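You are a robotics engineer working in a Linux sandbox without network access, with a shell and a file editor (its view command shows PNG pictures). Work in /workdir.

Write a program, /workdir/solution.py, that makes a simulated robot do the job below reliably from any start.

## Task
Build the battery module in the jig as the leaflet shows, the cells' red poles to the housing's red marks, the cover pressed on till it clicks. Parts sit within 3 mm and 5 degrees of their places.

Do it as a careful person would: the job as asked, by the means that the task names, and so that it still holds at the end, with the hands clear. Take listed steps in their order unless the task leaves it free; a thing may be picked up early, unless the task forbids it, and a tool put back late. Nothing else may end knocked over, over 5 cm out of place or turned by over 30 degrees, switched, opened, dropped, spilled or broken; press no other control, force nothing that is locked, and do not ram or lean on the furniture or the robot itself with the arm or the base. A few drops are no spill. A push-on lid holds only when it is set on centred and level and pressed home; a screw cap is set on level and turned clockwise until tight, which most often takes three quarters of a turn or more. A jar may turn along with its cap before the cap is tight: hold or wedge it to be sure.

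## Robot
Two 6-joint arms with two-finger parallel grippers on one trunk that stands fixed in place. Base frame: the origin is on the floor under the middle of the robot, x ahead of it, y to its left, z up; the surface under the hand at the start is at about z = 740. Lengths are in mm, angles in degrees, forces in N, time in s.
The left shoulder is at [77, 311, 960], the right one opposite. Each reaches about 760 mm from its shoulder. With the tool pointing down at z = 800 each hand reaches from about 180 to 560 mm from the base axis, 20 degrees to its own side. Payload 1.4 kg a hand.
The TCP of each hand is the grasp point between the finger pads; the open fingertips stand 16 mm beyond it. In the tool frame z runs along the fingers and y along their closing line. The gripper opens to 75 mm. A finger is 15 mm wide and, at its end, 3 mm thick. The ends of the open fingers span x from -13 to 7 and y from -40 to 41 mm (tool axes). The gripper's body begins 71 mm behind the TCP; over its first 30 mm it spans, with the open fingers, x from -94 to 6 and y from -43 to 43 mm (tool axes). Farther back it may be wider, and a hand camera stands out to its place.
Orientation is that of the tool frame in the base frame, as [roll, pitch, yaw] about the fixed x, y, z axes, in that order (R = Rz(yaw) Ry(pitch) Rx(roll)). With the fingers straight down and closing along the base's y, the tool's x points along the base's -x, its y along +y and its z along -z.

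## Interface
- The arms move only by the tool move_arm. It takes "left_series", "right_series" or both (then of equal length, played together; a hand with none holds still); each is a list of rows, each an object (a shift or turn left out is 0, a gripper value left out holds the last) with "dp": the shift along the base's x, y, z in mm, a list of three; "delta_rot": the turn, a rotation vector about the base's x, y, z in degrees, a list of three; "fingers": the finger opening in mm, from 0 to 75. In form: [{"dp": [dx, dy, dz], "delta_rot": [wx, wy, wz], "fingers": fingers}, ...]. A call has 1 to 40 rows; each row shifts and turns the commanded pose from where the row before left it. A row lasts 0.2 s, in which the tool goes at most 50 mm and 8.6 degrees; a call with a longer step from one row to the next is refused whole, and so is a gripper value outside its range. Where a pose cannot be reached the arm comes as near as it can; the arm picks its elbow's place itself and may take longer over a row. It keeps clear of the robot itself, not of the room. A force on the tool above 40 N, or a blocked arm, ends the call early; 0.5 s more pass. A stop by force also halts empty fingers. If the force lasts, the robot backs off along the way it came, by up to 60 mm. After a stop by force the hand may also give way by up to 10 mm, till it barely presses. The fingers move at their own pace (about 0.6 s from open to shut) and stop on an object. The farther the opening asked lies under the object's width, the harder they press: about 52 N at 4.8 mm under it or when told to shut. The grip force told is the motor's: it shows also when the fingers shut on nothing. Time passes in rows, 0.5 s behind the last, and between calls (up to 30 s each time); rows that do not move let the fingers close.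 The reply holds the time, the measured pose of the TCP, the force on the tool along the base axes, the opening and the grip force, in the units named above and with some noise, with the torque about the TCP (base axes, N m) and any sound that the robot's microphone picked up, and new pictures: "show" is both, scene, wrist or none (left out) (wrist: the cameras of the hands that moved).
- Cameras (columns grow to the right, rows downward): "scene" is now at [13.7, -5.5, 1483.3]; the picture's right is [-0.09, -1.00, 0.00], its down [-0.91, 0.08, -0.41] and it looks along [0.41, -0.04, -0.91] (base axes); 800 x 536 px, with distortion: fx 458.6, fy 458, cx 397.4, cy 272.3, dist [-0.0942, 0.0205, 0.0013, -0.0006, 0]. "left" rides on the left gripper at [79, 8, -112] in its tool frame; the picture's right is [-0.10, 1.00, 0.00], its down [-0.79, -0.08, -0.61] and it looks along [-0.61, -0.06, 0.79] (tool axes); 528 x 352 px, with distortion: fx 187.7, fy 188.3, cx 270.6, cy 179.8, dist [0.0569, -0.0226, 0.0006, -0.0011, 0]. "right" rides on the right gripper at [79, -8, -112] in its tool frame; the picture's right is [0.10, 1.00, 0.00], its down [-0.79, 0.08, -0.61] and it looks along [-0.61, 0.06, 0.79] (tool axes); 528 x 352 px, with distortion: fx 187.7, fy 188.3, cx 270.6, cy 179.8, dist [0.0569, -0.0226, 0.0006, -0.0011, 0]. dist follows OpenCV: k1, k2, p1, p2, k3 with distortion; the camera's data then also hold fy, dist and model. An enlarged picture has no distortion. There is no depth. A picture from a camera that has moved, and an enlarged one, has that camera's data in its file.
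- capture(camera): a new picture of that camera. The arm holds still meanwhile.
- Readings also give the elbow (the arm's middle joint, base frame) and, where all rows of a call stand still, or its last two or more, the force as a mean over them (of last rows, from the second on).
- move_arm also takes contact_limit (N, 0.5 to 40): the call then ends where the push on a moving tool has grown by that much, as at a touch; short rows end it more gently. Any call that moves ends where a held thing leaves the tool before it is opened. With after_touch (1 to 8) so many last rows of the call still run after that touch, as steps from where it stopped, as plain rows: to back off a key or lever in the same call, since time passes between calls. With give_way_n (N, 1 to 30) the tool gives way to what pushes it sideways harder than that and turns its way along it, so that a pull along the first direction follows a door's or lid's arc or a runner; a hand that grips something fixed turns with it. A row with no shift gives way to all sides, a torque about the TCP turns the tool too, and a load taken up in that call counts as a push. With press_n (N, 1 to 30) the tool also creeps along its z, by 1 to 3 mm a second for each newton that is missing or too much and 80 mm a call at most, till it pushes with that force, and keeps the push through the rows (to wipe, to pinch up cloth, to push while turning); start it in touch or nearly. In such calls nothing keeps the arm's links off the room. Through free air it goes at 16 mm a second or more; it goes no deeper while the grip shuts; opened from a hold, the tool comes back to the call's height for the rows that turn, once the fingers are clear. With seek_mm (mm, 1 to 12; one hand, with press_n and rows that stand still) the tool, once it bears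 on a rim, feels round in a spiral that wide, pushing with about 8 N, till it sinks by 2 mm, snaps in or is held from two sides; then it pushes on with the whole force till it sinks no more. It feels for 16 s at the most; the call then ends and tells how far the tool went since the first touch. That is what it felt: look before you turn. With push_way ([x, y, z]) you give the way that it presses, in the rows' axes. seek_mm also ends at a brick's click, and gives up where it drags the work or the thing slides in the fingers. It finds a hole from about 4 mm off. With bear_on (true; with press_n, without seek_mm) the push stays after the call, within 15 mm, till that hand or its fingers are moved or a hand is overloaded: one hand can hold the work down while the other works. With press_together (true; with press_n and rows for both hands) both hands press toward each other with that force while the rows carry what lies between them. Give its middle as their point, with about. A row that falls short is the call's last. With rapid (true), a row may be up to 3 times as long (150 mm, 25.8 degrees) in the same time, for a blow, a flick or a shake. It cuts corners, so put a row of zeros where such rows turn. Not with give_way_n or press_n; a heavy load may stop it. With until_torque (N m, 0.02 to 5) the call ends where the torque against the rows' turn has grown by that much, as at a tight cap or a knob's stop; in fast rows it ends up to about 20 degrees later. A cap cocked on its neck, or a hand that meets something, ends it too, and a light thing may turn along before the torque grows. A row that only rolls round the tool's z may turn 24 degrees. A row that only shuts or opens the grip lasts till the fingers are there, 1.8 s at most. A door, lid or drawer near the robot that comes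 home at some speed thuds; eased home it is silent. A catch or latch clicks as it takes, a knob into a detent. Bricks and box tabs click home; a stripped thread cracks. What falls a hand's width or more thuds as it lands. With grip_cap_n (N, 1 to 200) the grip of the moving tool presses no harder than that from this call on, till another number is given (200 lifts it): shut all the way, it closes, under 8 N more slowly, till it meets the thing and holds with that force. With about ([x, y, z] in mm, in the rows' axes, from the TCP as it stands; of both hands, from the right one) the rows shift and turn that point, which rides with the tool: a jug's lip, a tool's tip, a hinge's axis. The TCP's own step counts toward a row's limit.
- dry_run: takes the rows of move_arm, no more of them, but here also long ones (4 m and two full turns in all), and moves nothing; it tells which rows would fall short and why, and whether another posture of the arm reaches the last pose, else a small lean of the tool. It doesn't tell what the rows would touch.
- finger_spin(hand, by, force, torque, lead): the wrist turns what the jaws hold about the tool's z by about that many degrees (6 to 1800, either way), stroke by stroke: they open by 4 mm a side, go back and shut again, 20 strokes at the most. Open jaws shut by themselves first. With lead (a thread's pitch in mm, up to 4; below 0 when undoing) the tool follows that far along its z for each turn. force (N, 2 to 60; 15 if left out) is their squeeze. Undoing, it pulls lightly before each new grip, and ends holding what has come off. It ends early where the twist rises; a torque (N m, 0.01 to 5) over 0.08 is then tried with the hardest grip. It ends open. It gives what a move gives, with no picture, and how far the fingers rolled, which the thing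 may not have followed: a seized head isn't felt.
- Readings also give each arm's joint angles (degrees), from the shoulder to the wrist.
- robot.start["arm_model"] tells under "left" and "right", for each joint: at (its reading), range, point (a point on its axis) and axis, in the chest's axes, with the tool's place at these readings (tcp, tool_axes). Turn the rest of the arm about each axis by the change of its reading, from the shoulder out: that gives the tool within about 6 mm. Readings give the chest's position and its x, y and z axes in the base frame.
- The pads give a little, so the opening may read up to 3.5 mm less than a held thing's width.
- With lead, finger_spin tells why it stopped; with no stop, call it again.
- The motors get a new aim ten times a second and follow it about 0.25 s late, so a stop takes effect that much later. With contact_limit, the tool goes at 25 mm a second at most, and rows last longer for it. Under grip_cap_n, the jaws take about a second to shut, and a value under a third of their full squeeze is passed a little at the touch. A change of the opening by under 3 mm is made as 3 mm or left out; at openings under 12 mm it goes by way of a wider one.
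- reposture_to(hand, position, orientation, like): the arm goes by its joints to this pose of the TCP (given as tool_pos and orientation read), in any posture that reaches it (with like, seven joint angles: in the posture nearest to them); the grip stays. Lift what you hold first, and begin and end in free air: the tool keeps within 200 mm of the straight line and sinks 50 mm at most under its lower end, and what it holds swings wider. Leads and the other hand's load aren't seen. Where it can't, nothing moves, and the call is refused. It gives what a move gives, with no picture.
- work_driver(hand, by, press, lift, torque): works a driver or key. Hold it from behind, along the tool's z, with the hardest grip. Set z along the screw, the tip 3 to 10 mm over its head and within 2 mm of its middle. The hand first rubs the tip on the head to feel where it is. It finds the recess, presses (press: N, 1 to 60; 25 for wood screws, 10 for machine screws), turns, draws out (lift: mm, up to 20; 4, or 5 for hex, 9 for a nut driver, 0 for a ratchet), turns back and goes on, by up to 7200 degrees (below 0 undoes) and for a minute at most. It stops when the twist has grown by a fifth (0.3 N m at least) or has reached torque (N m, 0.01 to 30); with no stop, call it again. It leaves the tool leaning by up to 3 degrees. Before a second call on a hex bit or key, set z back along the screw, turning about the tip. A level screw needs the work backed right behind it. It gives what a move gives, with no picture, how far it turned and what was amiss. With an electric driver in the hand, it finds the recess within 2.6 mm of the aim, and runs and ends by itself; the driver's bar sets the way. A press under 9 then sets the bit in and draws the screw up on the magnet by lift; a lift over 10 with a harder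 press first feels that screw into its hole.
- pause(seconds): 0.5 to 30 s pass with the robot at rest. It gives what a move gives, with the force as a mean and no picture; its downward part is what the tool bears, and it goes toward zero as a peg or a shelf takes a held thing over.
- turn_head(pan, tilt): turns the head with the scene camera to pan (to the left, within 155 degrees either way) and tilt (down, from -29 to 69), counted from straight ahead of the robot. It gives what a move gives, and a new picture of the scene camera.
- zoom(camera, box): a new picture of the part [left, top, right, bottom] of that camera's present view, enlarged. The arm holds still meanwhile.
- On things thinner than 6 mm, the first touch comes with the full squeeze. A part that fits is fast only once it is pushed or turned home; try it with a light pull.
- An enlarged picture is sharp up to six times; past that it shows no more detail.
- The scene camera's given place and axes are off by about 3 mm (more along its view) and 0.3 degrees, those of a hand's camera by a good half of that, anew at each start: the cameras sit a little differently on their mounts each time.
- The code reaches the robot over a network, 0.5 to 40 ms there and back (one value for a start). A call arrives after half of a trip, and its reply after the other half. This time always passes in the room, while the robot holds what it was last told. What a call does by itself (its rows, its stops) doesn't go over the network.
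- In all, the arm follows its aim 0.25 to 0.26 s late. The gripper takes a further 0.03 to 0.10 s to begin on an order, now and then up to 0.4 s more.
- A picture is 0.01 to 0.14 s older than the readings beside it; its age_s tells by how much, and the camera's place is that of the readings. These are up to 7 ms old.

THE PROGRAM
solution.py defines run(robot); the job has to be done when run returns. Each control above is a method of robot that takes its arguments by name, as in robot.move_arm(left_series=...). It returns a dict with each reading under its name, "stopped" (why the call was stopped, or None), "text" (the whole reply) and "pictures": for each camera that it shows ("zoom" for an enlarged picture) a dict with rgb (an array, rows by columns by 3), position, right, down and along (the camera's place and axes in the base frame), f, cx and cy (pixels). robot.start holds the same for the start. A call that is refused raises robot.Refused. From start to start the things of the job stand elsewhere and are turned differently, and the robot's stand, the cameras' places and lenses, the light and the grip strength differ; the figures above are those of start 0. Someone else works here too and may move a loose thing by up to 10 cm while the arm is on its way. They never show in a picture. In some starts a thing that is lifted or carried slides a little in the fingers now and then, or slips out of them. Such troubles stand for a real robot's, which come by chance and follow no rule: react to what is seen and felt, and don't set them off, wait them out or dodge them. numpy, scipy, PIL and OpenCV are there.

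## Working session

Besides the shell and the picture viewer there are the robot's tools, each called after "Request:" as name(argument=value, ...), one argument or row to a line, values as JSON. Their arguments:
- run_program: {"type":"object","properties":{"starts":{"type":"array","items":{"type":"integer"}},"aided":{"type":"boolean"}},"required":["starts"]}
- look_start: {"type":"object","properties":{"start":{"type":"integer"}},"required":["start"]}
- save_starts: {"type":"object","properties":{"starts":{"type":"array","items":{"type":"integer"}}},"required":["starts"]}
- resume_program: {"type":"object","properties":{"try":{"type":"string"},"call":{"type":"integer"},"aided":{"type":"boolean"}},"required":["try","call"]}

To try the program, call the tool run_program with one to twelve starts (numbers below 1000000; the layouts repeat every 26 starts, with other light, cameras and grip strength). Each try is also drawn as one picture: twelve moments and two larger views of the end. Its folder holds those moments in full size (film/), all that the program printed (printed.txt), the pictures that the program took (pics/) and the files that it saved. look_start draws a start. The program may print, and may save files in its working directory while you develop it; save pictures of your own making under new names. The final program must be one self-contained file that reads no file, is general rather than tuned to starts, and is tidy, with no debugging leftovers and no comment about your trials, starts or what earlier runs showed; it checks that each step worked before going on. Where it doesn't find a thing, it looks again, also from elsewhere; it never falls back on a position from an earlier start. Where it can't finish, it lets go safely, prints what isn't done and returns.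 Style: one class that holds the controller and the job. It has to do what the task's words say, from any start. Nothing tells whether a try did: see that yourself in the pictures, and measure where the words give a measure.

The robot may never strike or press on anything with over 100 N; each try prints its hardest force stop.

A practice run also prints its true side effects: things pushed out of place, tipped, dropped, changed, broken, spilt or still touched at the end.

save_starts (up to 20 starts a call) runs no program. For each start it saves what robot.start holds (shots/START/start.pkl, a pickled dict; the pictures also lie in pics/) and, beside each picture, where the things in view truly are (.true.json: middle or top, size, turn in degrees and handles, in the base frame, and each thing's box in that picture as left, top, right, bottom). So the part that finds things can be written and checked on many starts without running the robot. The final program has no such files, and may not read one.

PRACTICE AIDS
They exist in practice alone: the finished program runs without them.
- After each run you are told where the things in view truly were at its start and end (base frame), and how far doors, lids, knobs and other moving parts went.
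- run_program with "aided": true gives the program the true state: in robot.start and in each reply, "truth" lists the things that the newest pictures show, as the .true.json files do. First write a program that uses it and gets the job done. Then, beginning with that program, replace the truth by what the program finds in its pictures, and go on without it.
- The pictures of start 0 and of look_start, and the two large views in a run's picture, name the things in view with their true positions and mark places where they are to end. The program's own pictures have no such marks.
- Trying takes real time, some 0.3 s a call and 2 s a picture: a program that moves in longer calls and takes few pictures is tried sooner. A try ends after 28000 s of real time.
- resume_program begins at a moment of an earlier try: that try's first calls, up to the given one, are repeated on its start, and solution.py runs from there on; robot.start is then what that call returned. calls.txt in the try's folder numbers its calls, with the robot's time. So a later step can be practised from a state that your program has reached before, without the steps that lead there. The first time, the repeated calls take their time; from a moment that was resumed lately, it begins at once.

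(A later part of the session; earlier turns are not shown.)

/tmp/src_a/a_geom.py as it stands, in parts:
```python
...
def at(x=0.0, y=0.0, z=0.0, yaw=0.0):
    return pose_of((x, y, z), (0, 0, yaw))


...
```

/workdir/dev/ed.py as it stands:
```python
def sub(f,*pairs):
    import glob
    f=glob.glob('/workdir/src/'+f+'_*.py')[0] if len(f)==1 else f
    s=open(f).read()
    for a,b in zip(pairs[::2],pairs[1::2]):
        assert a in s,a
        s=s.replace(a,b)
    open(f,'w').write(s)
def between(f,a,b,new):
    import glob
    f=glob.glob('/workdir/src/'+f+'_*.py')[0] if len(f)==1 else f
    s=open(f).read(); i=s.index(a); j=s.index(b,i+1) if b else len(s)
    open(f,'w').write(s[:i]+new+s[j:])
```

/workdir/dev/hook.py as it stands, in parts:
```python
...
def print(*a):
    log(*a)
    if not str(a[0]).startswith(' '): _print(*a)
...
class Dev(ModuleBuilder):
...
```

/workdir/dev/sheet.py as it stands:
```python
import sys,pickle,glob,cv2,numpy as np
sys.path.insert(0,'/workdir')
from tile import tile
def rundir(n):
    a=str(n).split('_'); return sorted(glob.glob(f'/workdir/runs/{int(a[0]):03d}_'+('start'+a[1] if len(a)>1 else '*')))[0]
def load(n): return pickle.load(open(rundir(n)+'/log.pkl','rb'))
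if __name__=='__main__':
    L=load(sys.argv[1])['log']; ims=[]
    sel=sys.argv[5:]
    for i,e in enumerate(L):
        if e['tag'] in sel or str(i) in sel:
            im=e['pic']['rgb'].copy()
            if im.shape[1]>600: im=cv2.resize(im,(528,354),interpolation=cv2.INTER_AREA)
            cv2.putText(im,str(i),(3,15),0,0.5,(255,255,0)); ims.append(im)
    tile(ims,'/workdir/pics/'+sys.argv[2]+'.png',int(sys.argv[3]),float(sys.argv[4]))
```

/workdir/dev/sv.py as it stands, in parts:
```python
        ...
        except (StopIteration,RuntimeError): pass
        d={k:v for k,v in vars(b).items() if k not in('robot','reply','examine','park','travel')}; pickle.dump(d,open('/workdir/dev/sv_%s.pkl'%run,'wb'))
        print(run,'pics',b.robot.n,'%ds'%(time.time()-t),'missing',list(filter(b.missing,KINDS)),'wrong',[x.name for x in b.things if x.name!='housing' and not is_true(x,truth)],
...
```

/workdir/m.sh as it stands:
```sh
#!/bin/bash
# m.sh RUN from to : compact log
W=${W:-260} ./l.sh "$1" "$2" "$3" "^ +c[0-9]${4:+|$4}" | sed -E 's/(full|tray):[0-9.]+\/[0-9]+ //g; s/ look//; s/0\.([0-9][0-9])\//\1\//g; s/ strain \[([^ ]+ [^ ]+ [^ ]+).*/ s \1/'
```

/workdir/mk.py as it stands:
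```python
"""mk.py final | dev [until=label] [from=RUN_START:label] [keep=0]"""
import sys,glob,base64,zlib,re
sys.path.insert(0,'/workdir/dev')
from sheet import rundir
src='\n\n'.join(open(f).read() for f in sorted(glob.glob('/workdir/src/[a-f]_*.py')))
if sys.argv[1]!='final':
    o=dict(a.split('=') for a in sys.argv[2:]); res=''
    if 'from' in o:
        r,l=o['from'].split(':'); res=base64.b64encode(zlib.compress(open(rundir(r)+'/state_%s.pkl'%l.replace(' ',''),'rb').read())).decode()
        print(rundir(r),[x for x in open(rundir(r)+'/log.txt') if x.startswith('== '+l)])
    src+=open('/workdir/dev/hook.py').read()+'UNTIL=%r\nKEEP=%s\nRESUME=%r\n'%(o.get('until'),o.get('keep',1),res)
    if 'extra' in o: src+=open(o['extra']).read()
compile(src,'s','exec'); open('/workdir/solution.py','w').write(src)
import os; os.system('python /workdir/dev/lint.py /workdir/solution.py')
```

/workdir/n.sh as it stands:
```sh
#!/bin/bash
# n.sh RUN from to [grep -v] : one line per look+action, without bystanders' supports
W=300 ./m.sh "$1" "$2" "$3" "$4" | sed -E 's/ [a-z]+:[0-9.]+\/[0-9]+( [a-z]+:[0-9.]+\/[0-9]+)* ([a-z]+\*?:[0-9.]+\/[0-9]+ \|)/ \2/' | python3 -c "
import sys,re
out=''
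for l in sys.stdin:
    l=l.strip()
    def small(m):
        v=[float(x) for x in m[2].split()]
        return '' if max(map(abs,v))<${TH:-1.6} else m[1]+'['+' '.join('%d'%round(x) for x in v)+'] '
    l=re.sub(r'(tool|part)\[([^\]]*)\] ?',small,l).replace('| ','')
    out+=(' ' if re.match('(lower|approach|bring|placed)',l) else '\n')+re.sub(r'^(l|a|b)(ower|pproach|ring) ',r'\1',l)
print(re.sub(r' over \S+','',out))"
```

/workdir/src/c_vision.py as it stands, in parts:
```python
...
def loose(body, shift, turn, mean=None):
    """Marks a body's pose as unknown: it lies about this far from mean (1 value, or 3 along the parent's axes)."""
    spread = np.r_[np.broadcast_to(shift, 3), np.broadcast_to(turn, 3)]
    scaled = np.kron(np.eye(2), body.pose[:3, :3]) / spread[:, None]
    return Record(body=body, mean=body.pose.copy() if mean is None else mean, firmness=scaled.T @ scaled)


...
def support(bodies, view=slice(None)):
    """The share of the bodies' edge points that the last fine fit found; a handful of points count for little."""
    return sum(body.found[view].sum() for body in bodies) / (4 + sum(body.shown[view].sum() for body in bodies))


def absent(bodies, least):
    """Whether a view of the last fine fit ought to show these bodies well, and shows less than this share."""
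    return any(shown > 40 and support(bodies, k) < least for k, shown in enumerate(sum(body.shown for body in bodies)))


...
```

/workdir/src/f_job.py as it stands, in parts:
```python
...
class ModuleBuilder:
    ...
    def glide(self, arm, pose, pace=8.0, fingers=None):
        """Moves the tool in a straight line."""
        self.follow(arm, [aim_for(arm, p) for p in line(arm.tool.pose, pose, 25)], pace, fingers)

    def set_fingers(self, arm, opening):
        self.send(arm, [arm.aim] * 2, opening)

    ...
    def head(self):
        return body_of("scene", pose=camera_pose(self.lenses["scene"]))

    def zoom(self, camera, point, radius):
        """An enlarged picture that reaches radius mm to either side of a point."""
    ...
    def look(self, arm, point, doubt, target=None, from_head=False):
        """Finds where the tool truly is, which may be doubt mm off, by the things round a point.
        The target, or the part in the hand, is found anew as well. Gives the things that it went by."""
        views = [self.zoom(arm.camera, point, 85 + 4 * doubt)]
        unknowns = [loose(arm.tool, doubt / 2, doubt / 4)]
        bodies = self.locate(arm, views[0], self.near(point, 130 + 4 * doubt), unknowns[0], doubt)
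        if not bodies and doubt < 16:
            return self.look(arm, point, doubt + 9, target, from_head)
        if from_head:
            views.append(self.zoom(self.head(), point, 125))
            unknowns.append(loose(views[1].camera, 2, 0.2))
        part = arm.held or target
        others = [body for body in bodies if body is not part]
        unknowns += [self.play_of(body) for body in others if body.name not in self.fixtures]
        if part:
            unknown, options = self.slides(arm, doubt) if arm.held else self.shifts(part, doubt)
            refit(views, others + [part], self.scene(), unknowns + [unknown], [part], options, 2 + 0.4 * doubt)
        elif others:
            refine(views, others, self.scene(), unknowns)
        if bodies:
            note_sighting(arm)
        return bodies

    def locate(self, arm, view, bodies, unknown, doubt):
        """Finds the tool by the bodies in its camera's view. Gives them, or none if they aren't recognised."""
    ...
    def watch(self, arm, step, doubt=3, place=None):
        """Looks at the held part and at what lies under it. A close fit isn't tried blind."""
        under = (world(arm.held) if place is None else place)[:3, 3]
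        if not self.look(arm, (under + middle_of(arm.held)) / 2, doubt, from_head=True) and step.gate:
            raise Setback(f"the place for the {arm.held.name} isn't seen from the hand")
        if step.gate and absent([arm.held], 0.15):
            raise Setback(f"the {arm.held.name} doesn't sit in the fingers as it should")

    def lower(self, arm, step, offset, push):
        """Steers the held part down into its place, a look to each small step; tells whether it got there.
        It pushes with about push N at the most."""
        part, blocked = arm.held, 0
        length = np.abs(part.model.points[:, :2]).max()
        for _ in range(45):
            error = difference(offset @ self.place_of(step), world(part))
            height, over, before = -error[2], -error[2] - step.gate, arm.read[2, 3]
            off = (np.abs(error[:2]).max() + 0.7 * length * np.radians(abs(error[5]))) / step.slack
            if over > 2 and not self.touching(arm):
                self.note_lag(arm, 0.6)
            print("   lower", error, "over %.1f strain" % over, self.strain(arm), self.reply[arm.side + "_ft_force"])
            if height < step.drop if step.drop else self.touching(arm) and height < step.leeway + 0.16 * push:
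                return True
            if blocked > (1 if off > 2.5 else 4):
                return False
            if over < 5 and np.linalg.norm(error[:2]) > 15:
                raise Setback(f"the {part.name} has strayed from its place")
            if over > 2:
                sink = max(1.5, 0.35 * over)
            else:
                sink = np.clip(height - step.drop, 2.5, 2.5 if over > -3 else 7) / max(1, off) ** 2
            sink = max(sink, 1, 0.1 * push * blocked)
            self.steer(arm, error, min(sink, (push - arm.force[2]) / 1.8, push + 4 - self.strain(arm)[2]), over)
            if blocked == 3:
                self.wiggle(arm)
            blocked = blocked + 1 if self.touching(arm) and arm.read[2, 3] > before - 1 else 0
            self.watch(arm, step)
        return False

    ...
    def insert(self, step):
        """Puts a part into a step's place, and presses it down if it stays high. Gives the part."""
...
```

```bash
cd /workdir && cat > /tmp/e7.py <<'EOF'
import sys; sys.path.insert(0,'/workdir/dev')
from ed import *
sub('f','''        if from_head:
            views.append(self.zoom(self.head(), point, 125))
            unknowns.append(loose(views[1].camera, 2, 0.2))
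        part = arm.held or target''','''        part = arm.held or target''','''        bodies = self.locate(arm, views[0]''','''        if from_head:
            views.append(self.zoom(self.head(), point, 125))
            unknowns.append(loose(views[1].camera, 2, 0.2))
        bodies = self.locate(arm, views[0]''','''        if step.gate and absent([arm.held], 0.15):''','''        if step.gate and arm.held.shown[0] > 40 and support([arm.held], 0) < 0.15:''')
EOF
python /tmp/e7.py; ./n.sh 31_15 'board' 'bar 1' 'has|examine' | cut -c1-130 | sed -n '14,36p'; for s in 30_0 30_4 31_15 31_32; do d=$(python -c "import sys;sys.path.insert(0,'dev');from sheet import rundir;print(rundir('$s'))"); grep -A60 "slipped" $d/log.txt | grep -E "choose|slipped|examine" | head -8| sed -E 's/ +/ /g' | cut -c1-180;  done
```

```text
#341 d3 boar*:97/179 T[2 1 -1 -0 1.] l[0.2 1.5 -24.5 1 -0.8 0.7] s -0.7 -0.4 -0.5
#342 d3 boar*:87/176 T[1 2 -1 -0 0.] l[1.3 2.1 -15.7 0.6 -0.3 0.5] s -0.4 -0.7 -1.8
#343 d3 boar*:92/166 T[1 2 -0 0 0.] l[0.2 0.6 -16.5 -0.2 -0.1 -0 ] s 0 -0.3 0.2
#344 d3 boar*:91/154 T[1 1 -1 -0 0.] l[-1.6 -0.3 -16.1 -0 0.2 0.4] s 0.4 0 1
#345 d3 boar*:89/173 T[1 2 -1 -0 0.] l[-1.1 -0.1 -13.1 -0.1 -0.2 0.5] s 0.3 0.5 0.3
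#346 d3 boar*:83/172 T[0 1 2 -1 0.] l[2.3 1.2 -9.6 0.2 -0.5 1.5] s -0.1 -0.9 -2.1
#347 d3 boar*:89/166 T[1 2 -1 0 0.] l[-0.1 -0.3 -7.3 -0.4 -0.5 -0.3] s -0.8 -0.8 -1.9
#348 d3 boar*:90/166 T[1 1 -1 0 1.] l[-2 -1.4 -7.3 -0.2 -0.4 -0.1] s 0.3 0.2 0.2
#349 d3 boar*:89/169 T[1 1 -0 -0 1.] l[-2 -1.6 -7.4 -0.4 -0.1 -0.4] s 2.7 1.5 0.9
#350 d3 boar*:87/159 T[1 1 -0 -1 2.] l[-2.1 -1.6 -7.5 -0.4 0.7 -0.2] s 5.5 2.7 2
#351 d3 boar*:91/154 T[1 2 -1 -0 3.] l[-2 -1.5 -7.8 -0.7 1.4 -0.2] s 7.5 4.9 4.2
#352 d3 boar*:92/151 T[1 1 -1 0 2.] l[-1 5 -7.2 -0.2 0.9 -0.2] s 8 1.3 4.3
#353 d3 boar*:88/149 T[1 2 -1 0 1.] l[-1.5 4.3 -7 -0 0.4 -0.4] s 5.9 -0.3 4.8
#354 d3 boar*:92/143 T[1 1 -1 0 1.] l[-2.8 2.4 -7.1 0.2 0.5 -0.4] s 6.5 -0.5 5.5
#355 d3 boar*:90/131 T[1 1 -0 0 2.] l[-2.2 1.8 -7.3 0.5 1.3 0.7] s 9.6 -1.1 6.8
#356 d3 boar*:87/153 tool[-2 2 -2 0 0 0] T[1 1 -0 -0 1.] l[-0 -1.8 -10.7 0.1 0.7 0.1] s 0 0 0
#357 d3 boar*:94/158 T[1 1 -1 -0 1.] l[2.2 0.1 -7.3 0.7 0.4 0.4] s -1.6 -1.4 -1.5
#358 d3 boar*:91/165 T[1 1 -1 -0 1.] l[1.9 -0.5 -8.3 0.2 0.4 -0 ] s -2.3 -1.6 0
#359 d3 boar*:89/162 T[1 1 -2 -0 1.] l[0.5 -1 -8.9 0.4 0.5 0.3] s -2.7 -1.2 1.1
#360 d3 boar*:86/150 T[1 2 -0 -0 2.] l[-1.9 -1.1 -10.5 -0 0.8 -0 ] s -0.3 -0.2 1.6
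#361 d3 boar*:87/162 T[1 1 -0 -0 2.] l[-2 -0.2 -10.4 -0.1 0.9 0 ] s 0.6 -0.2 1.1
#362 d3 boar*:91/155 T[1 1 -1 -0 1.] l[-2 0.7 -7.9 0.1 0.7 0.3] s 2 -0.7 0.1
#363 d3 boar*:91/154 T[1 1 -0 -0 1.] l[-1.1 1.2 -6.6 0.1 0.8 0.3] s 2.2 -0.9 -0.2
cell 1: the cell slipped out of the fingers
 examine cell scene [368. 57.] cell:0.90/122 0.80 [383.3 63.2 740. -0. -0. 24.4] 0.7s
 #9 choose [383.3 63.2 740. -0. -0. 24.4] right merit 13.8 q [ 40.5 47.5 64.8 56.3 34.4 -70.5] 0.0s
cell 2: the cell slipped out of the fingers
 examine cell scene [365. 49.] cell:0.96/131 0.82 [368.7 29. 751.6 -90.1 9.8 -9.9] 2.2s
 #110 choose [520.3 276.9 740. 0. -0. -26. ] left merit 14.5 q [ 3.4 48.2 63.2 62.7 -13.8 66.7] FERRY [ 327.7 -30.3 740. -0. -0. -150. ] 0.6s
cell 2: the cell slipped out of the fingers
 examine cell scene [357. -91.] cell:0.95/114 0.88 [361.8 -89.7 740. 0. -0. 61.7] 0.7s
 #101 choose [361.8 -89.7 740. 0. -0. 61.7] right merit 14.3 q [ 40.3 25.6 99.8 44.5 -24.1 66.4] 0.0s
cell 1: the cell slipped out of the fingers
 examine cell scene [368. 108.] cell:0.95/124 0.79 [388.4 107.9 751. -76.3 -56.2 57.1] 2.1s
 #13 choose [512.6 108.4 739.9 0. -0. -15.3] right merit 12.3 q [ 38.2 67.8 28.2 53.7 20.5 -30.9] 0.0s
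cell 2: the cell slipped out of the fingers
 examine cell scene [332. 219.] cell:0.82/116 0.75 [367.5 229.9 750.9 75.7 -56.4 -57. ] 2.1s
 #92 choose [503. 321.8 740. 0. -0. 25.5] left merit 14.5 q [ -3.3 44.4 70. 59.8 13.9 -67.1] FERRY [357.7 -98.6 740. 0. 0. 60. ] 0.6s
```

```bash
cd /workdir && python - <<'EOF'
import sys; sys.path.insert(0,'/workdir/dev')
from ed import *
sub('f','(1 if off > 2.5 else 4)','(1 if off > 2 else 4)')
EOF
cat > dev/mkdrop.py <<'EOF'
"""mkdrop.py start=label,label ... -> dev/drop.py (practice only: opens the fingers in a carry)"""
import sys,pickle
D={}
for a in sys.argv[1:]:
    s,l=a.split('='); D[tuple(pickle.load(open('/workdir/shots/%s/start.pkl'%s,'rb'))['left_tool_pos'])]=l.split(',')
open('/workdir/dev/drop.py','w').write('''
_D=%r
_travel=Dev.travel
def _tr(s,arm,goal,fingers=None):
    if not hasattr(Dev,'drops'): Dev.drops=list(_D[min(_D,key=lambda p:np.abs(np.array(p)-s.robot.start['left_tool_pos']).sum())])
    if arm.held and Dev.label in Dev.drops:
        Dev.drops.remove(Dev.label); s.glide(arm,at(-10,15,65)@arm.tool.pose,20); s.set_fingers(arm,70); s.set_fingers(arm,0)
    return _travel(s,arm,goal,fingers)
Dev.travel=_tr
'''%D)
EOF
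python dev/mkdrop.py "0=separator 1" "1=frame,cover" "2=board,cover" "3=bar 1,bar 2" "5=red pillar,cover" "6=separator 3" "7=frame,black pillar" "8=board,bar 3"; python mk.py dev extra=dev/drop.py
```

```text
(no output)
```

Request:
run_program(
  starts=[0,1,2,3,5,6,7,8],
  aided=true,
)

```text
start 0: the program ran to its end; ended at 668 s after 829 calls; force stops 0; side effects: none; picture: runs/032_start0/film.png
truly, at the start (base frame, mm): prismatic cell middle [519.0, 278.0, 783.0], turned -116.0 degrees; prismatic cell middle [395.0, 202.0, 783.0], turned -117.0 degrees; prismatic cell middle [371.0, 62.0, 783.0], turned -69.0 degrees; prismatic cell middle [461.0, 120.0, 783.0], turned -109.0 degrees; cell separator middle [620.0, 231.0, 777.0], turned -90.0 degrees; cell separator middle [620.0, 184.0, 777.0], turned -90.0 degrees; cell separator middle [620.0, 139.0, 777.0], turned -90.0 degrees; pole frame middle [630.0, -196.0, 746.0], turned -92.0 degrees; sense board middle [529.0, -245.0, 762.0], turned -90.0 degrees; bus bar middle [490.0, -237.0, 757.0], turned -91.0 degrees; bus bar middle [479.0, -295.0, 757.0], turned -90.0 degrees; bus bar middle [482.0, -361.0, 757.0], turned -93.0 degrees; red terminal pillar middle [529.0, -330.0, 764.0], turned -90.0 degrees; black terminal pillar middle [529.0, -380.0, 764.0], turned -90.0 degrees; vented cover middle [693.0, -406.0, 777.0], turned -74.0 degrees
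truly, at the end (base frame, mm): prismatic cell middle [515.0, -63.0, 795.0], turned -90.0 degrees; prismatic cell middle [515.0, -36.0, 795.0], turned 90.0 degrees; prismatic cell middle [515.0, -9.0, 795.0], turned -90.0 degrees; prismatic cell middle [515.0, -90.0, 795.0], turned 90.0 degrees; cell separator middle [514.0, -49.0, 793.0], turned -90.0 degrees; cell separator middle [514.0, -23.0, 793.0], turned -90.0 degrees; cell separator middle [742.0, 94.0, 742.0], turned 148.0 degrees; pole frame middle [630.0, -196.0, 746.0], turned -92.0 degrees; sense board middle [529.0, -245.0, 762.0], turned -90.0 degrees; bus bar middle [490.0, -237.0, 757.0], turned -91.0 degrees; bus bar middle [479.0, -295.0, 757.0], turned -90.0 degrees; bus bar middle [482.0, -361.0, 757.0], turned -93.0 degrees; red terminal pillar middle [529.0, -330.0, 764.0], turned -90.0 degrees; black terminal pillar middle [529.0, -380.0, 764.0], turned -90.0 degrees; vented cover middle [693.0, -406.0, 777.0], turned -74.0 degrees
separator 1: the separator slipped out of the fingers
separator 3: no separator is in sight and within reach
separator 3: no separator is in sight and within reach
separator 3: no separator is in sight and within reach
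separator 3: no separator is in sight and within reach
separator 3: no separator is in sight and within reach
separator 3: no separator is in sight and within reach
Not done: separator 3, frame, board, bar 1, bar 3, bar 2, red pillar, black pillar, cover

start 1: the program ran to its end; ended at 1204 s after 1461 calls; force stops 0; side effects: none; picture: runs/032_start1/film.png
truly, at the start (base frame, mm): prismatic cell middle [392.0, 166.0, 783.0], turned -67.0 degrees; prismatic cell middle [470.0, 215.0, 783.0], turned -82.0 degrees; prismatic cell middle [501.0, 146.0, 783.0], turned -83.0 degrees; prismatic cell middle [390.0, 14.0, 783.0], turned -122.0 degrees; cell separator middle [620.0, 231.0, 777.0], turned -90.0 degrees; cell separator middle [620.0, 184.0, 777.0], turned -90.0 degrees; cell separator middle [620.0, 139.0, 777.0], turned -90.0 degrees; pole frame middle [625.0, -158.0, 746.0], turned -93.0 degrees; sense board middle [529.0, -245.0, 762.0], turned -90.0 degrees; bus bar middle [495.0, -229.0, 757.0], turned -98.0 degrees; bus bar middle [479.0, -295.0, 757.0], turned -90.0 degrees; bus bar middle [489.0, -361.0, 757.0], turned -109.0 degrees; red terminal pillar middle [529.0, -330.0, 764.0], turned -90.0 degrees; black terminal pillar middle [529.0, -380.0, 764.0], turned -90.0 degrees; vented cover middle [753.0, -309.0, 777.0], turned -65.0 degrees
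truly, at the end (base frame, mm): prismatic cell middle [516.0, -90.0, 795.0], turned 90.0 degrees; prismatic cell middle [516.0, -63.0, 795.0], turned -90.0 degrees; prismatic cell middle [516.0, -36.0, 795.0], turned 90.0 degrees; prismatic cell middle [516.0, -9.0, 795.0], turned -90.0 degrees; cell separator middle [515.0, -50.0, 793.0], turned -90.0 degrees; cell separator middle [515.0, -23.0, 793.0], turned -90.0 degrees; pole frame middle [516.0, -50.0, 830.0], turned -90.0 degrees; sense board middle [516.0, -51.0, 834.0], turned -89.0 degrees; bus bar middle [533.0, -23.0, 836.0], turned -89.0 degrees; bus bar middle [533.0, -77.0, 836.0], turned -90.0 degrees; bus bar middle [498.0, -50.0, 836.0], turned -90.0 degrees; red terminal pillar middle [499.0, -10.0, 844.0], turned 9.0 degrees; black terminal pillar middle [499.0, -90.0, 844.0], turned 11.0 degrees; vented cover middle [675.0, -344.0, 772.0], turned -26.0 degrees
frame: the frame slipped out of the fingers
cover: the cover slipped out of the fingers
cover: no cover is in sight and within reach
cover: no cover is in sight and within reach
cover: no cover is in sight and within reach
cover: no cover is in sight and within reach
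cover: no cover is in sight and within reach
Not done: cover

start 2: the program ran to its end; ended at 881 s after 1092 calls; force stops 0; side effects: none; picture: runs/032_start2/film.png
truly, at the start (base frame, mm): prismatic cell middle [487.0, 331.0, 783.0], turned -64.0 degrees; prismatic cell middle [497.0, 231.0, 783.0], turned -109.0 degrees; prismatic cell middle [409.0, 177.0, 783.0], turned -66.0 degrees; prismatic cell middle [533.0, 121.0, 783.0], turned -96.0 degrees; cell separator middle [620.0, 231.0, 777.0], turned -90.0 degrees; cell separator middle [620.0, 184.0, 777.0], turned -90.0 degrees; cell separator middle [620.0, 139.0, 777.0], turned -90.0 degrees; pole frame middle [626.0, -174.0, 746.0], turned -100.0 degrees; sense board middle [529.0, -245.0, 762.0], turned -90.0 degrees; bus bar middle [487.0, -235.0, 757.0], turned -93.0 degrees; bus bar middle [481.0, -300.0, 757.0], turned -91.0 degrees; bus bar middle [493.0, -364.0, 757.0], turned -82.0 degrees; red terminal pillar middle [529.0, -330.0, 764.0], turned -90.0 degrees; black terminal pillar middle [529.0, -380.0, 764.0], turned -90.0 degrees; vented cover middle [713.0, -345.0, 777.0], turned -85.0 degrees; four-cell housing middle [515.0, -50.0, 799.0], turned -90.0 degrees
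truly, at the end (base frame, mm): prismatic cell middle [515.0, -64.0, 795.0], turned -90.0 degrees; prismatic cell middle [515.0, -37.0, 795.0], turned 90.0 degrees; prismatic cell middle [515.0, -10.0, 795.0], turned -90.0 degrees; prismatic cell middle [515.0, -91.0, 795.0], turned 90.0 degrees; cell separator middle [514.0, -77.0, 793.0], turned -90.0 degrees; cell separator middle [515.0, -51.0, 793.0], turned -90.0 degrees; cell separator middle [515.0, -23.0, 793.0], turned -90.0 degrees; pole frame middle [516.0, -50.0, 830.0], turned -90.0 degrees; sense board middle [516.0, -237.0, 755.0], turned -82.0 degrees; bus bar middle [487.0, -235.0, 757.0], turned -93.0 degrees; bus bar middle [481.0, -300.0, 757.0], turned -91.0 degrees; bus bar middle [493.0, -364.0, 757.0], turned -82.0 degrees; red terminal pillar middle [529.0, -330.0, 764.0], turned -90.0 degrees; black terminal pillar middle [529.0, -380.0, 764.0], turned -90.0 degrees; vented cover middle [713.0, -345.0, 777.0], turned -85.0 degrees
board: the board slipped out of the fingers
board: no board is in sight and within reach
board: no board is in sight and within reach
board: no board is in sight and within reach
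board: no board is in sight and within reach
board: no board is in sight and within reach
Not done: board, bar 1, bar 3, bar 2, red pillar, black pillar, cover

start 3: the program ran to its end; ended at 1372 s after 1460 calls; force stops 0; side effects: none; picture: runs/032_start3/film.png
truly, at the start (base frame, mm): prismatic cell middle [398.0, 251.0, 783.0], turned -103.0 degrees; prismatic cell middle [515.0, 261.0, 783.0], turned -90.0 degrees; prismatic cell middle [470.0, 163.0, 783.0], turned -91.0 degrees; prismatic cell middle [524.0, 98.0, 783.0], turned -112.0 degrees; cell separator middle [620.0, 231.0, 777.0], turned -90.0 degrees; cell separator middle [620.0, 184.0, 777.0], turned -90.0 degrees; cell separator middle [620.0, 139.0, 777.0], turned -90.0 degrees; pole frame middle [640.0, -271.0, 746.0], turned -74.0 degrees; sense board middle [529.0, -245.0, 762.0], turned -90.0 degrees; bus bar middle [485.0, -223.0, 757.0], turned -95.0 degrees; bus bar middle [491.0, -297.0, 757.0], turned -80.0 degrees; bus bar middle [490.0, -358.0, 757.0], turned -99.0 degrees; red terminal pillar middle [529.0, -330.0, 764.0], turned -90.0 degrees; black terminal pillar middle [529.0, -380.0, 764.0], turned -90.0 degrees; vented cover middle [655.0, -429.0, 777.0], turned -72.0 degrees
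truly, at the end (base frame, mm): prismatic cell middle [516.0, -37.0, 795.0], turned 90.0 degrees; prismatic cell middle [516.0, -64.0, 795.0], turned -90.0 degrees; prismatic cell middle [516.0, -91.0, 795.0], turned 90.0 degrees; prismatic cell middle [516.0, -10.0, 795.0], turned -90.0 degrees; cell separator middle [516.0, -51.0, 793.0], turned -89.0 degrees; pole frame middle [516.0, -51.0, 830.0], turned -90.0 degrees; sense board middle [516.0, -51.0, 834.0], turned -90.0 degrees; bus bar middle [465.0, -214.0, 755.0], turned 80.0 degrees; bus bar middle [533.0, -24.0, 836.0], turned -90.0 degrees; bus bar middle [533.0, -77.0, 836.0], turned -90.0 degrees; red terminal pillar middle [529.0, -330.0, 764.0], turned -90.0 degrees; black terminal pillar middle [529.0, -380.0, 764.0], turned -90.0 degrees; vented cover middle [655.0, -429.0, 777.0], turned -72.0 degrees
frame: the right hand met something
bar 1: the bar slipped out of the fingers
bar 1: a bar is no longer where it was seen
bar 2: no bar is in sight and within reach
bar 2: no bar is in sight and within reach
bar 2: no bar is in sight and within reach
bar 2: no bar is in sight and within reach
bar 2: no bar is in sight and within reach
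bar 2: no bar is in sight and within reach
Not done: bar 2, red pillar, black pillar, cover

start 5: the program ran to its end; ended at 1343 s after 1668 calls; force stops 0; side effects: none; picture: runs/032_start5/film.png
truly, at the start (base frame, mm): prismatic cell middle [412.0, 165.0, 783.0], turned -80.0 degrees; prismatic cell middle [456.0, 215.0, 783.0], turned -107.0 degrees; prismatic cell middle [515.0, 156.0, 783.0], turned -59.0 degrees; prismatic cell middle [413.0, 44.0, 783.0], turned -49.0 degrees; cell separator middle [620.0, 231.0, 777.0], turned -90.0 degrees; cell separator middle [620.0, 184.0, 777.0], turned -90.0 degrees; cell separator middle [620.0, 139.0, 777.0], turned -90.0 degrees; pole frame middle [617.0, -220.0, 746.0], turned -99.0 degrees; sense board middle [529.0, -245.0, 762.0], turned -90.0 degrees; bus bar middle [489.0, -222.0, 757.0], turned -92.0 degrees; bus bar middle [487.0, -281.0, 757.0], turned -92.0 degrees; bus bar middle [492.0, -364.0, 757.0], turned -89.0 degrees; red terminal pillar middle [529.0, -330.0, 764.0], turned -90.0 degrees; black terminal pillar middle [529.0, -380.0, 764.0], turned -90.0 degrees; vented cover middle [647.0, -380.0, 777.0], turned -100.0 degrees
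truly, at the end (base frame, mm): prismatic cell middle [516.0, -91.0, 795.0], turned 90.0 degrees; prismatic cell middle [516.0, -64.0, 795.0], turned -90.0 degrees; prismatic cell middle [516.0, -37.0, 795.0], turned 90.0 degrees; prismatic cell middle [516.0, -10.0, 795.0], turned -90.0 degrees; pole frame middle [516.0, -51.0, 830.0], turned -90.0 degrees; sense board middle [516.0, -51.0, 834.0], turned -90.0 degrees; bus bar middle [533.0, -23.0, 836.0], turned -90.0 degrees; bus bar middle [533.0, -77.0, 836.0], turned -90.0 degrees; bus bar middle [500.0, -51.0, 836.0], turned -90.0 degrees; red terminal pillar middle [499.0, -9.0, 844.0], turned -167.0 degrees; black terminal pillar middle [499.0, -91.0, 844.0], turned 9.0 degrees; vented cover middle [515.0, -50.0, 829.0], turned -90.0 degrees
red pillar: the red pillar slipped out of the fingers
cover: the cover slipped out of the fingers
The module is built and its cover has clicked.

start 6: the program ran to its end; ended at 622 s after 826 calls; force stops 0; side effects: none; picture: runs/032_start6/film.png
truly, at the start (base frame, mm): prismatic cell middle [509.0, 327.0, 783.0], turned -64.0 degrees; prismatic cell middle [429.0, 252.0, 783.0], turned -129.0 degrees; prismatic cell middle [403.0, 97.0, 783.0], turned -66.0 degrees; prismatic cell middle [496.0, 102.0, 783.0], turned -101.0 degrees; cell separator middle [620.0, 231.0, 777.0], turned -90.0 degrees; cell separator middle [620.0, 184.0, 777.0], turned -90.0 degrees; cell separator middle [620.0, 139.0, 777.0], turned -90.0 degrees; pole frame middle [626.0, -255.0, 746.0], turned -100.0 degrees; sense board middle [512.0, -257.0, 755.0], turned -87.0 degrees; bus bar middle [476.0, -217.0, 757.0], turned -91.0 degrees; bus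 bar middle [480.0, -300.0, 757.0], turned -96.0 degrees; bus bar middle [486.0, -369.0, 757.0], turned -89.0 degrees; red terminal pillar middle [529.0, -330.0, 764.0], turned -90.0 degrees; black terminal pillar middle [529.0, -380.0, 764.0], turned -90.0 degrees; vented cover middle [733.0, -333.0, 777.0], turned -100.0 degrees
truly, at the end (base frame, mm): prismatic cell middle [516.0, -63.0, 795.0], turned -90.0 degrees; prismatic cell middle [515.0, -36.0, 795.0], turned 90.0 degrees; prismatic cell middle [515.0, -9.0, 795.0], turned -90.0 degrees; prismatic cell middle [516.0, -90.0, 795.0], turned 90.0 degrees; cell separator middle [616.0, 288.0, 742.0], turned -91.0 degrees; cell separator middle [516.0, -49.0, 793.0], turned -89.0 degrees; cell separator middle [514.0, -23.0, 793.0], turned -90.0 degrees; pole frame middle [626.0, -255.0, 746.0], turned -100.0 degrees; sense board middle [512.0, -257.0, 755.0], turned -87.0 degrees; bus bar middle [476.0, -217.0, 757.0], turned -91.0 degrees; bus bar middle [480.0, -300.0, 757.0], turned -96.0 degrees; bus bar middle [486.0, -369.0, 757.0], turned -89.0 degrees; red terminal pillar middle [529.0, -330.0, 764.0], turned -90.0 degrees; black terminal pillar middle [529.0, -380.0, 764.0], turned -90.0 degrees; vented cover middle [733.0, -333.0, 777.0], turned -100.0 degrees
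separator 3: the separator slipped out of the fingers
separator 3: no separator is in sight and within reach
separator 3: no separator is in sight and within reach
separator 3: no separator is in sight and within reach
separator 3: no separator is in sight and within reach
separator 3: no separator is in sight and within reach
Not done: separator 3, frame, board, bar 1, bar 3, bar 2, red pillar, black pillar, cover

start 7: the program ran to its end; ended at 1553 s after 1810 calls; force stops 0; side effects: none; picture: runs/032_start7/film.png
truly, at the start (base frame, mm): prismatic cell middle [396.0, 190.0, 783.0], turned -94.0 degrees; prismatic cell middle [483.0, 215.0, 783.0], turned -84.0 degrees; prismatic cell middle [381.0, 41.0, 783.0], turned -74.0 degrees; prismatic cell middle [504.0, 117.0, 783.0], turned -83.0 degrees; cell separator middle [620.0, 231.0, 777.0], turned -90.0 degrees; cell separator middle [620.0, 184.0, 777.0], turned -90.0 degrees; cell separator middle [620.0, 139.0, 777.0], turned -90.0 degrees; pole frame middle [637.0, -232.0, 746.0], turned -118.0 degrees; sense board middle [529.0, -245.0, 762.0], turned -90.0 degrees; bus bar middle [497.0, -221.0, 757.0], turned -87.0 degrees; bus bar middle [477.0, -304.0, 757.0], turned -89.0 degrees; bus bar middle [491.0, -367.0, 757.0], turned -89.0 degrees; red terminal pillar middle [529.0, -330.0, 764.0], turned -90.0 degrees; black terminal pillar middle [529.0, -380.0, 764.0], turned -90.0 degrees; vented cover middle [643.0, -373.0, 777.0], turned -99.0 degrees
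truly, at the end (base frame, mm): prismatic cell middle [516.0, -37.0, 795.0], turned 90.0 degrees; prismatic cell middle [516.0, -64.0, 795.0], turned -91.0 degrees; prismatic cell middle [516.0, -10.0, 795.0], turned -90.0 degrees; prismatic cell middle [516.0, -91.0, 795.0], turned 90.0 degrees; pole frame middle [516.0, -51.0, 830.0], turned -90.0 degrees; sense board middle [516.0, -51.0, 834.0], turned -90.0 degrees; bus bar middle [533.0, -23.0, 836.0], turned -90.0 degrees; bus bar middle [533.0, -77.0, 836.0], turned -90.0 degrees; bus bar middle [499.0, -50.0, 836.0], turned -91.0 degrees; red terminal pillar middle [499.0, -9.0, 844.0], turned -12.0 degrees; black terminal pillar middle [499.0, -90.0, 844.0], turned -71.0 degrees; vented cover middle [515.0, -50.0, 829.0], turned -90.0 degrees
frame: the frame slipped out of the fingers
black pillar: the black pillar slipped out of the fingers
The module is built and its cover has clicked.

start 8: the program ran to its end; ended at 1339 s after 1606 calls; force stops 0; side effects: none; picture: runs/032_start8/film.png
truly, at the start (base frame, mm): prismatic cell middle [389.0, 209.0, 783.0], turned -94.0 degrees; prismatic cell middle [393.0, 149.0, 783.0], turned -75.0 degrees; prismatic cell middle [489.0, 158.0, 783.0], turned -77.0 degrees; prismatic cell middle [384.0, 47.0, 783.0], turned -110.0 degrees; cell separator middle [620.0, 231.0, 777.0], turned -90.0 degrees; cell separator middle [620.0, 184.0, 777.0], turned -90.0 degrees; cell separator middle [620.0, 139.0, 777.0], turned -90.0 degrees; pole frame middle [625.0, -203.0, 746.0], turned -81.0 degrees; sense board middle [529.0, -245.0, 762.0], turned -90.0 degrees; bus bar middle [487.0, -238.0, 757.0], turned -81.0 degrees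; bus bar middle [479.0, -295.0, 757.0], turned -90.0 degrees; bus bar middle [487.0, -356.0, 757.0], turned -88.0 degrees; red terminal pillar middle [529.0, -330.0, 764.0], turned -90.0 degrees; black terminal pillar middle [529.0, -380.0, 764.0], turned -90.0 degrees; vented cover middle [701.0, -391.0, 777.0], turned -107.0 degrees; four-cell housing middle [515.0, -50.0, 799.0], turned -90.0 degrees
truly, at the end (base frame, mm): prismatic cell middle [516.0, -64.0, 795.0], turned -90.0 degrees; prismatic cell middle [516.0, -91.0, 795.0], turned 90.0 degrees; prismatic cell middle [516.0, -37.0, 795.0], turned 90.0 degrees; prismatic cell middle [516.0, -10.0, 795.0], turned -90.0 degrees; cell separator middle [516.0, -77.0, 793.0], turned -90.0 degrees; cell separator middle [516.0, -50.0, 793.0], turned -90.0 degrees; cell separator middle [515.0, -23.0, 793.0], turned -90.0 degrees; pole frame middle [516.0, -51.0, 830.0], turned 90.0 degrees; sense board middle [517.0, -51.0, 834.0], turned -90.0 degrees; bus bar middle [534.0, -23.0, 836.0], turned -90.0 degrees; bus bar middle [533.0, -77.0, 836.0], turned -90.0 degrees; bus bar middle [499.0, -50.0, 836.0], turned -90.0 degrees; red terminal pillar middle [499.0, -11.0, 844.0], turned 5.0 degrees; black terminal pillar middle [499.0, -90.0, 844.0], turned 11.0 degrees; vented cover middle [515.0, -50.0, 829.0], turned -90.0 degrees
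frame: the frame is no longer where it was seen
board: the board slipped out of the fingers
bar 3: the bar slipped out of the fingers
The module is built and its cover has clicked.
```

```bash
cd /workdir; for p in "0 separator" "6 separator" "1 cover" "2 board" "3 bar"; do set -- $p; echo "== $p"; tac runs/032_start$1/log.txt | sed '/no .* is in sight/{x;s/^/x/;/xx/{x;q};x}' | tac | grep -E "stock|(has|examine) $2" | sed -E 's/ +/ /g' | cut -c1-150 | tail -7; done; grep -B6 "met something" runs/032_start3/log.txt | sed -E 's/ +/ /g' | cut -c1-200
```

```text
== 0 separator
 examine separator scene [726. 92.] sepa:0.93/72 0.89 [715.4 74.7 750.1 45.9 101.6 87.8] 1.1s
 #239 stock 12 pictures
 has separator [516. -24.2 764. -0. -0.1 -0.9] sepa:0.74/31 T[ 2. -1. -0. -1. 0.]
 has separator [515.1 -50. 764. -0.1 -0.1 1.4] sepa:0.71/20 T[ 1. -1. -0. 1. 0.]
 has separator [715.4 74.7 750.1 45.9 101.6 87.8] sepa:0.93/72 T[ -4. -2. 5. -72. 90.]
== 6 separator
 examine separator scene [595. 279.] sepa:0.82/73 0.80 [609.3 314.1 742.4 88.2 -0.1 -2.4] 1.3s
 #253 stock 12 pictures
 has separator [509.2 -23. 763.6 0. -0.1 -0.9] sepa:0.75/32 T[-5. 0. -0. -1. 0.]
 has separator [509.3 -49.2 763.6 -0. -0. 0.1] sepa:0.54/20 T[-7. -0. -0. -1. 0.]
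 has separator [609.3 314.1 742.4 88.2 -0.1 -2.4] sepa:0.82/73 T[ -7. -3. 1. -39. 90.]
== 1 cover
 examine cover scene [827. 212.] cove:0.23/173 0.17 [793.4 190.7 772.5 110.6 -18.9 123.3] 2.4s
 examine cover scene [ 698. -355.] cove:0.86/156 0.81 [ 692. -314.3 772.2 49.6 -79.9 49.5] 2.3s
 #473 stock 5 pictures
 has cover [ 692. -314.3 772.2 49.6 -79.9 49.5] cove:0.86/156 T[ 1. -3. 0. -0. 90.]
== 2 board
 examine board scene [ 507. -214.] boar:0.77/52 0.72 [ 519.7 -232.1 761.3 -14.4 178.9 1.8] 1.8s
 #346 stock 10 pictures
 has board [ 519.7 -232.1 761.3 -14.4 178.9 1.8] boar:0.77/52 T[ 4. 5. -0. 1. 180.]
== 3 bar
 examine bar right [ 452. -204.] bar:0.90/46 0.59 [ 447.7 -212.1 754.9 8.9 87.8 -7.9] 1.1s
 examine bar right [ 648. -410.] bar:0.44/5 0.02 [ 659.6 -415. 758.1 35.2 176.3 2.1] 1.0s
 examine bar right [ 667. -428.] bar:0.00/0 0.00 [ 693.8 -441.9 740. -0. -0. -2.3] 0.8s
 examine bar right [ 458. -226.] bar:0.86/47 0.58 [ 447.8 -212.1 755.2 121.2 -12.6 123.7] 1.1s
 examine bar right [ 531. -337.] bar:0.27/44 0.03 [ 521.2 -329.8 748. 0. -0. 65.4] 1.0s
 #408 stock 31 pictures
 has bar [ 447.7 -212.1 754.9 8.9 87.8 -7.9] bar:0.90/46 T[-8. 0. 0. -1. 90.]
 #279 d4 fram:0.83/237 | tool[-3.8 -0.5 0.7 0. 0. 0.2] part[ 1.7 0.2 -0.1 -0. 0. 0.2] T[-33. 3. -2. 7. 0.] 
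 approach [ 1.3 1.3 -4.7 -1.8 0.9 3.1] [27.4 0.3 27.2]
 c861 follow nudge r 2 [ 696.5 -259.8 752.9] F [-6.9 -0.5 22.7] w 16.7 0.0 
 #280 d4 fram:0.83/220 | tool[-4.1 -0.9 0.3 -0.1 -0.1 -0.8] part[ 0.7 0.2 -0. 0. -0. -0.9] T[-37. 2. -2. 6. 0.] 
 approach [ 1.7 1.4 -4.7 -2. 2. 2.8] [31.9 0.8 31. ]
 c863 follow check_free r 6 [ 704.6 -261.1 758.3] F [-12.3 -0.2 4.7] w 17.5 0.1 
frame: the right hand met something
```

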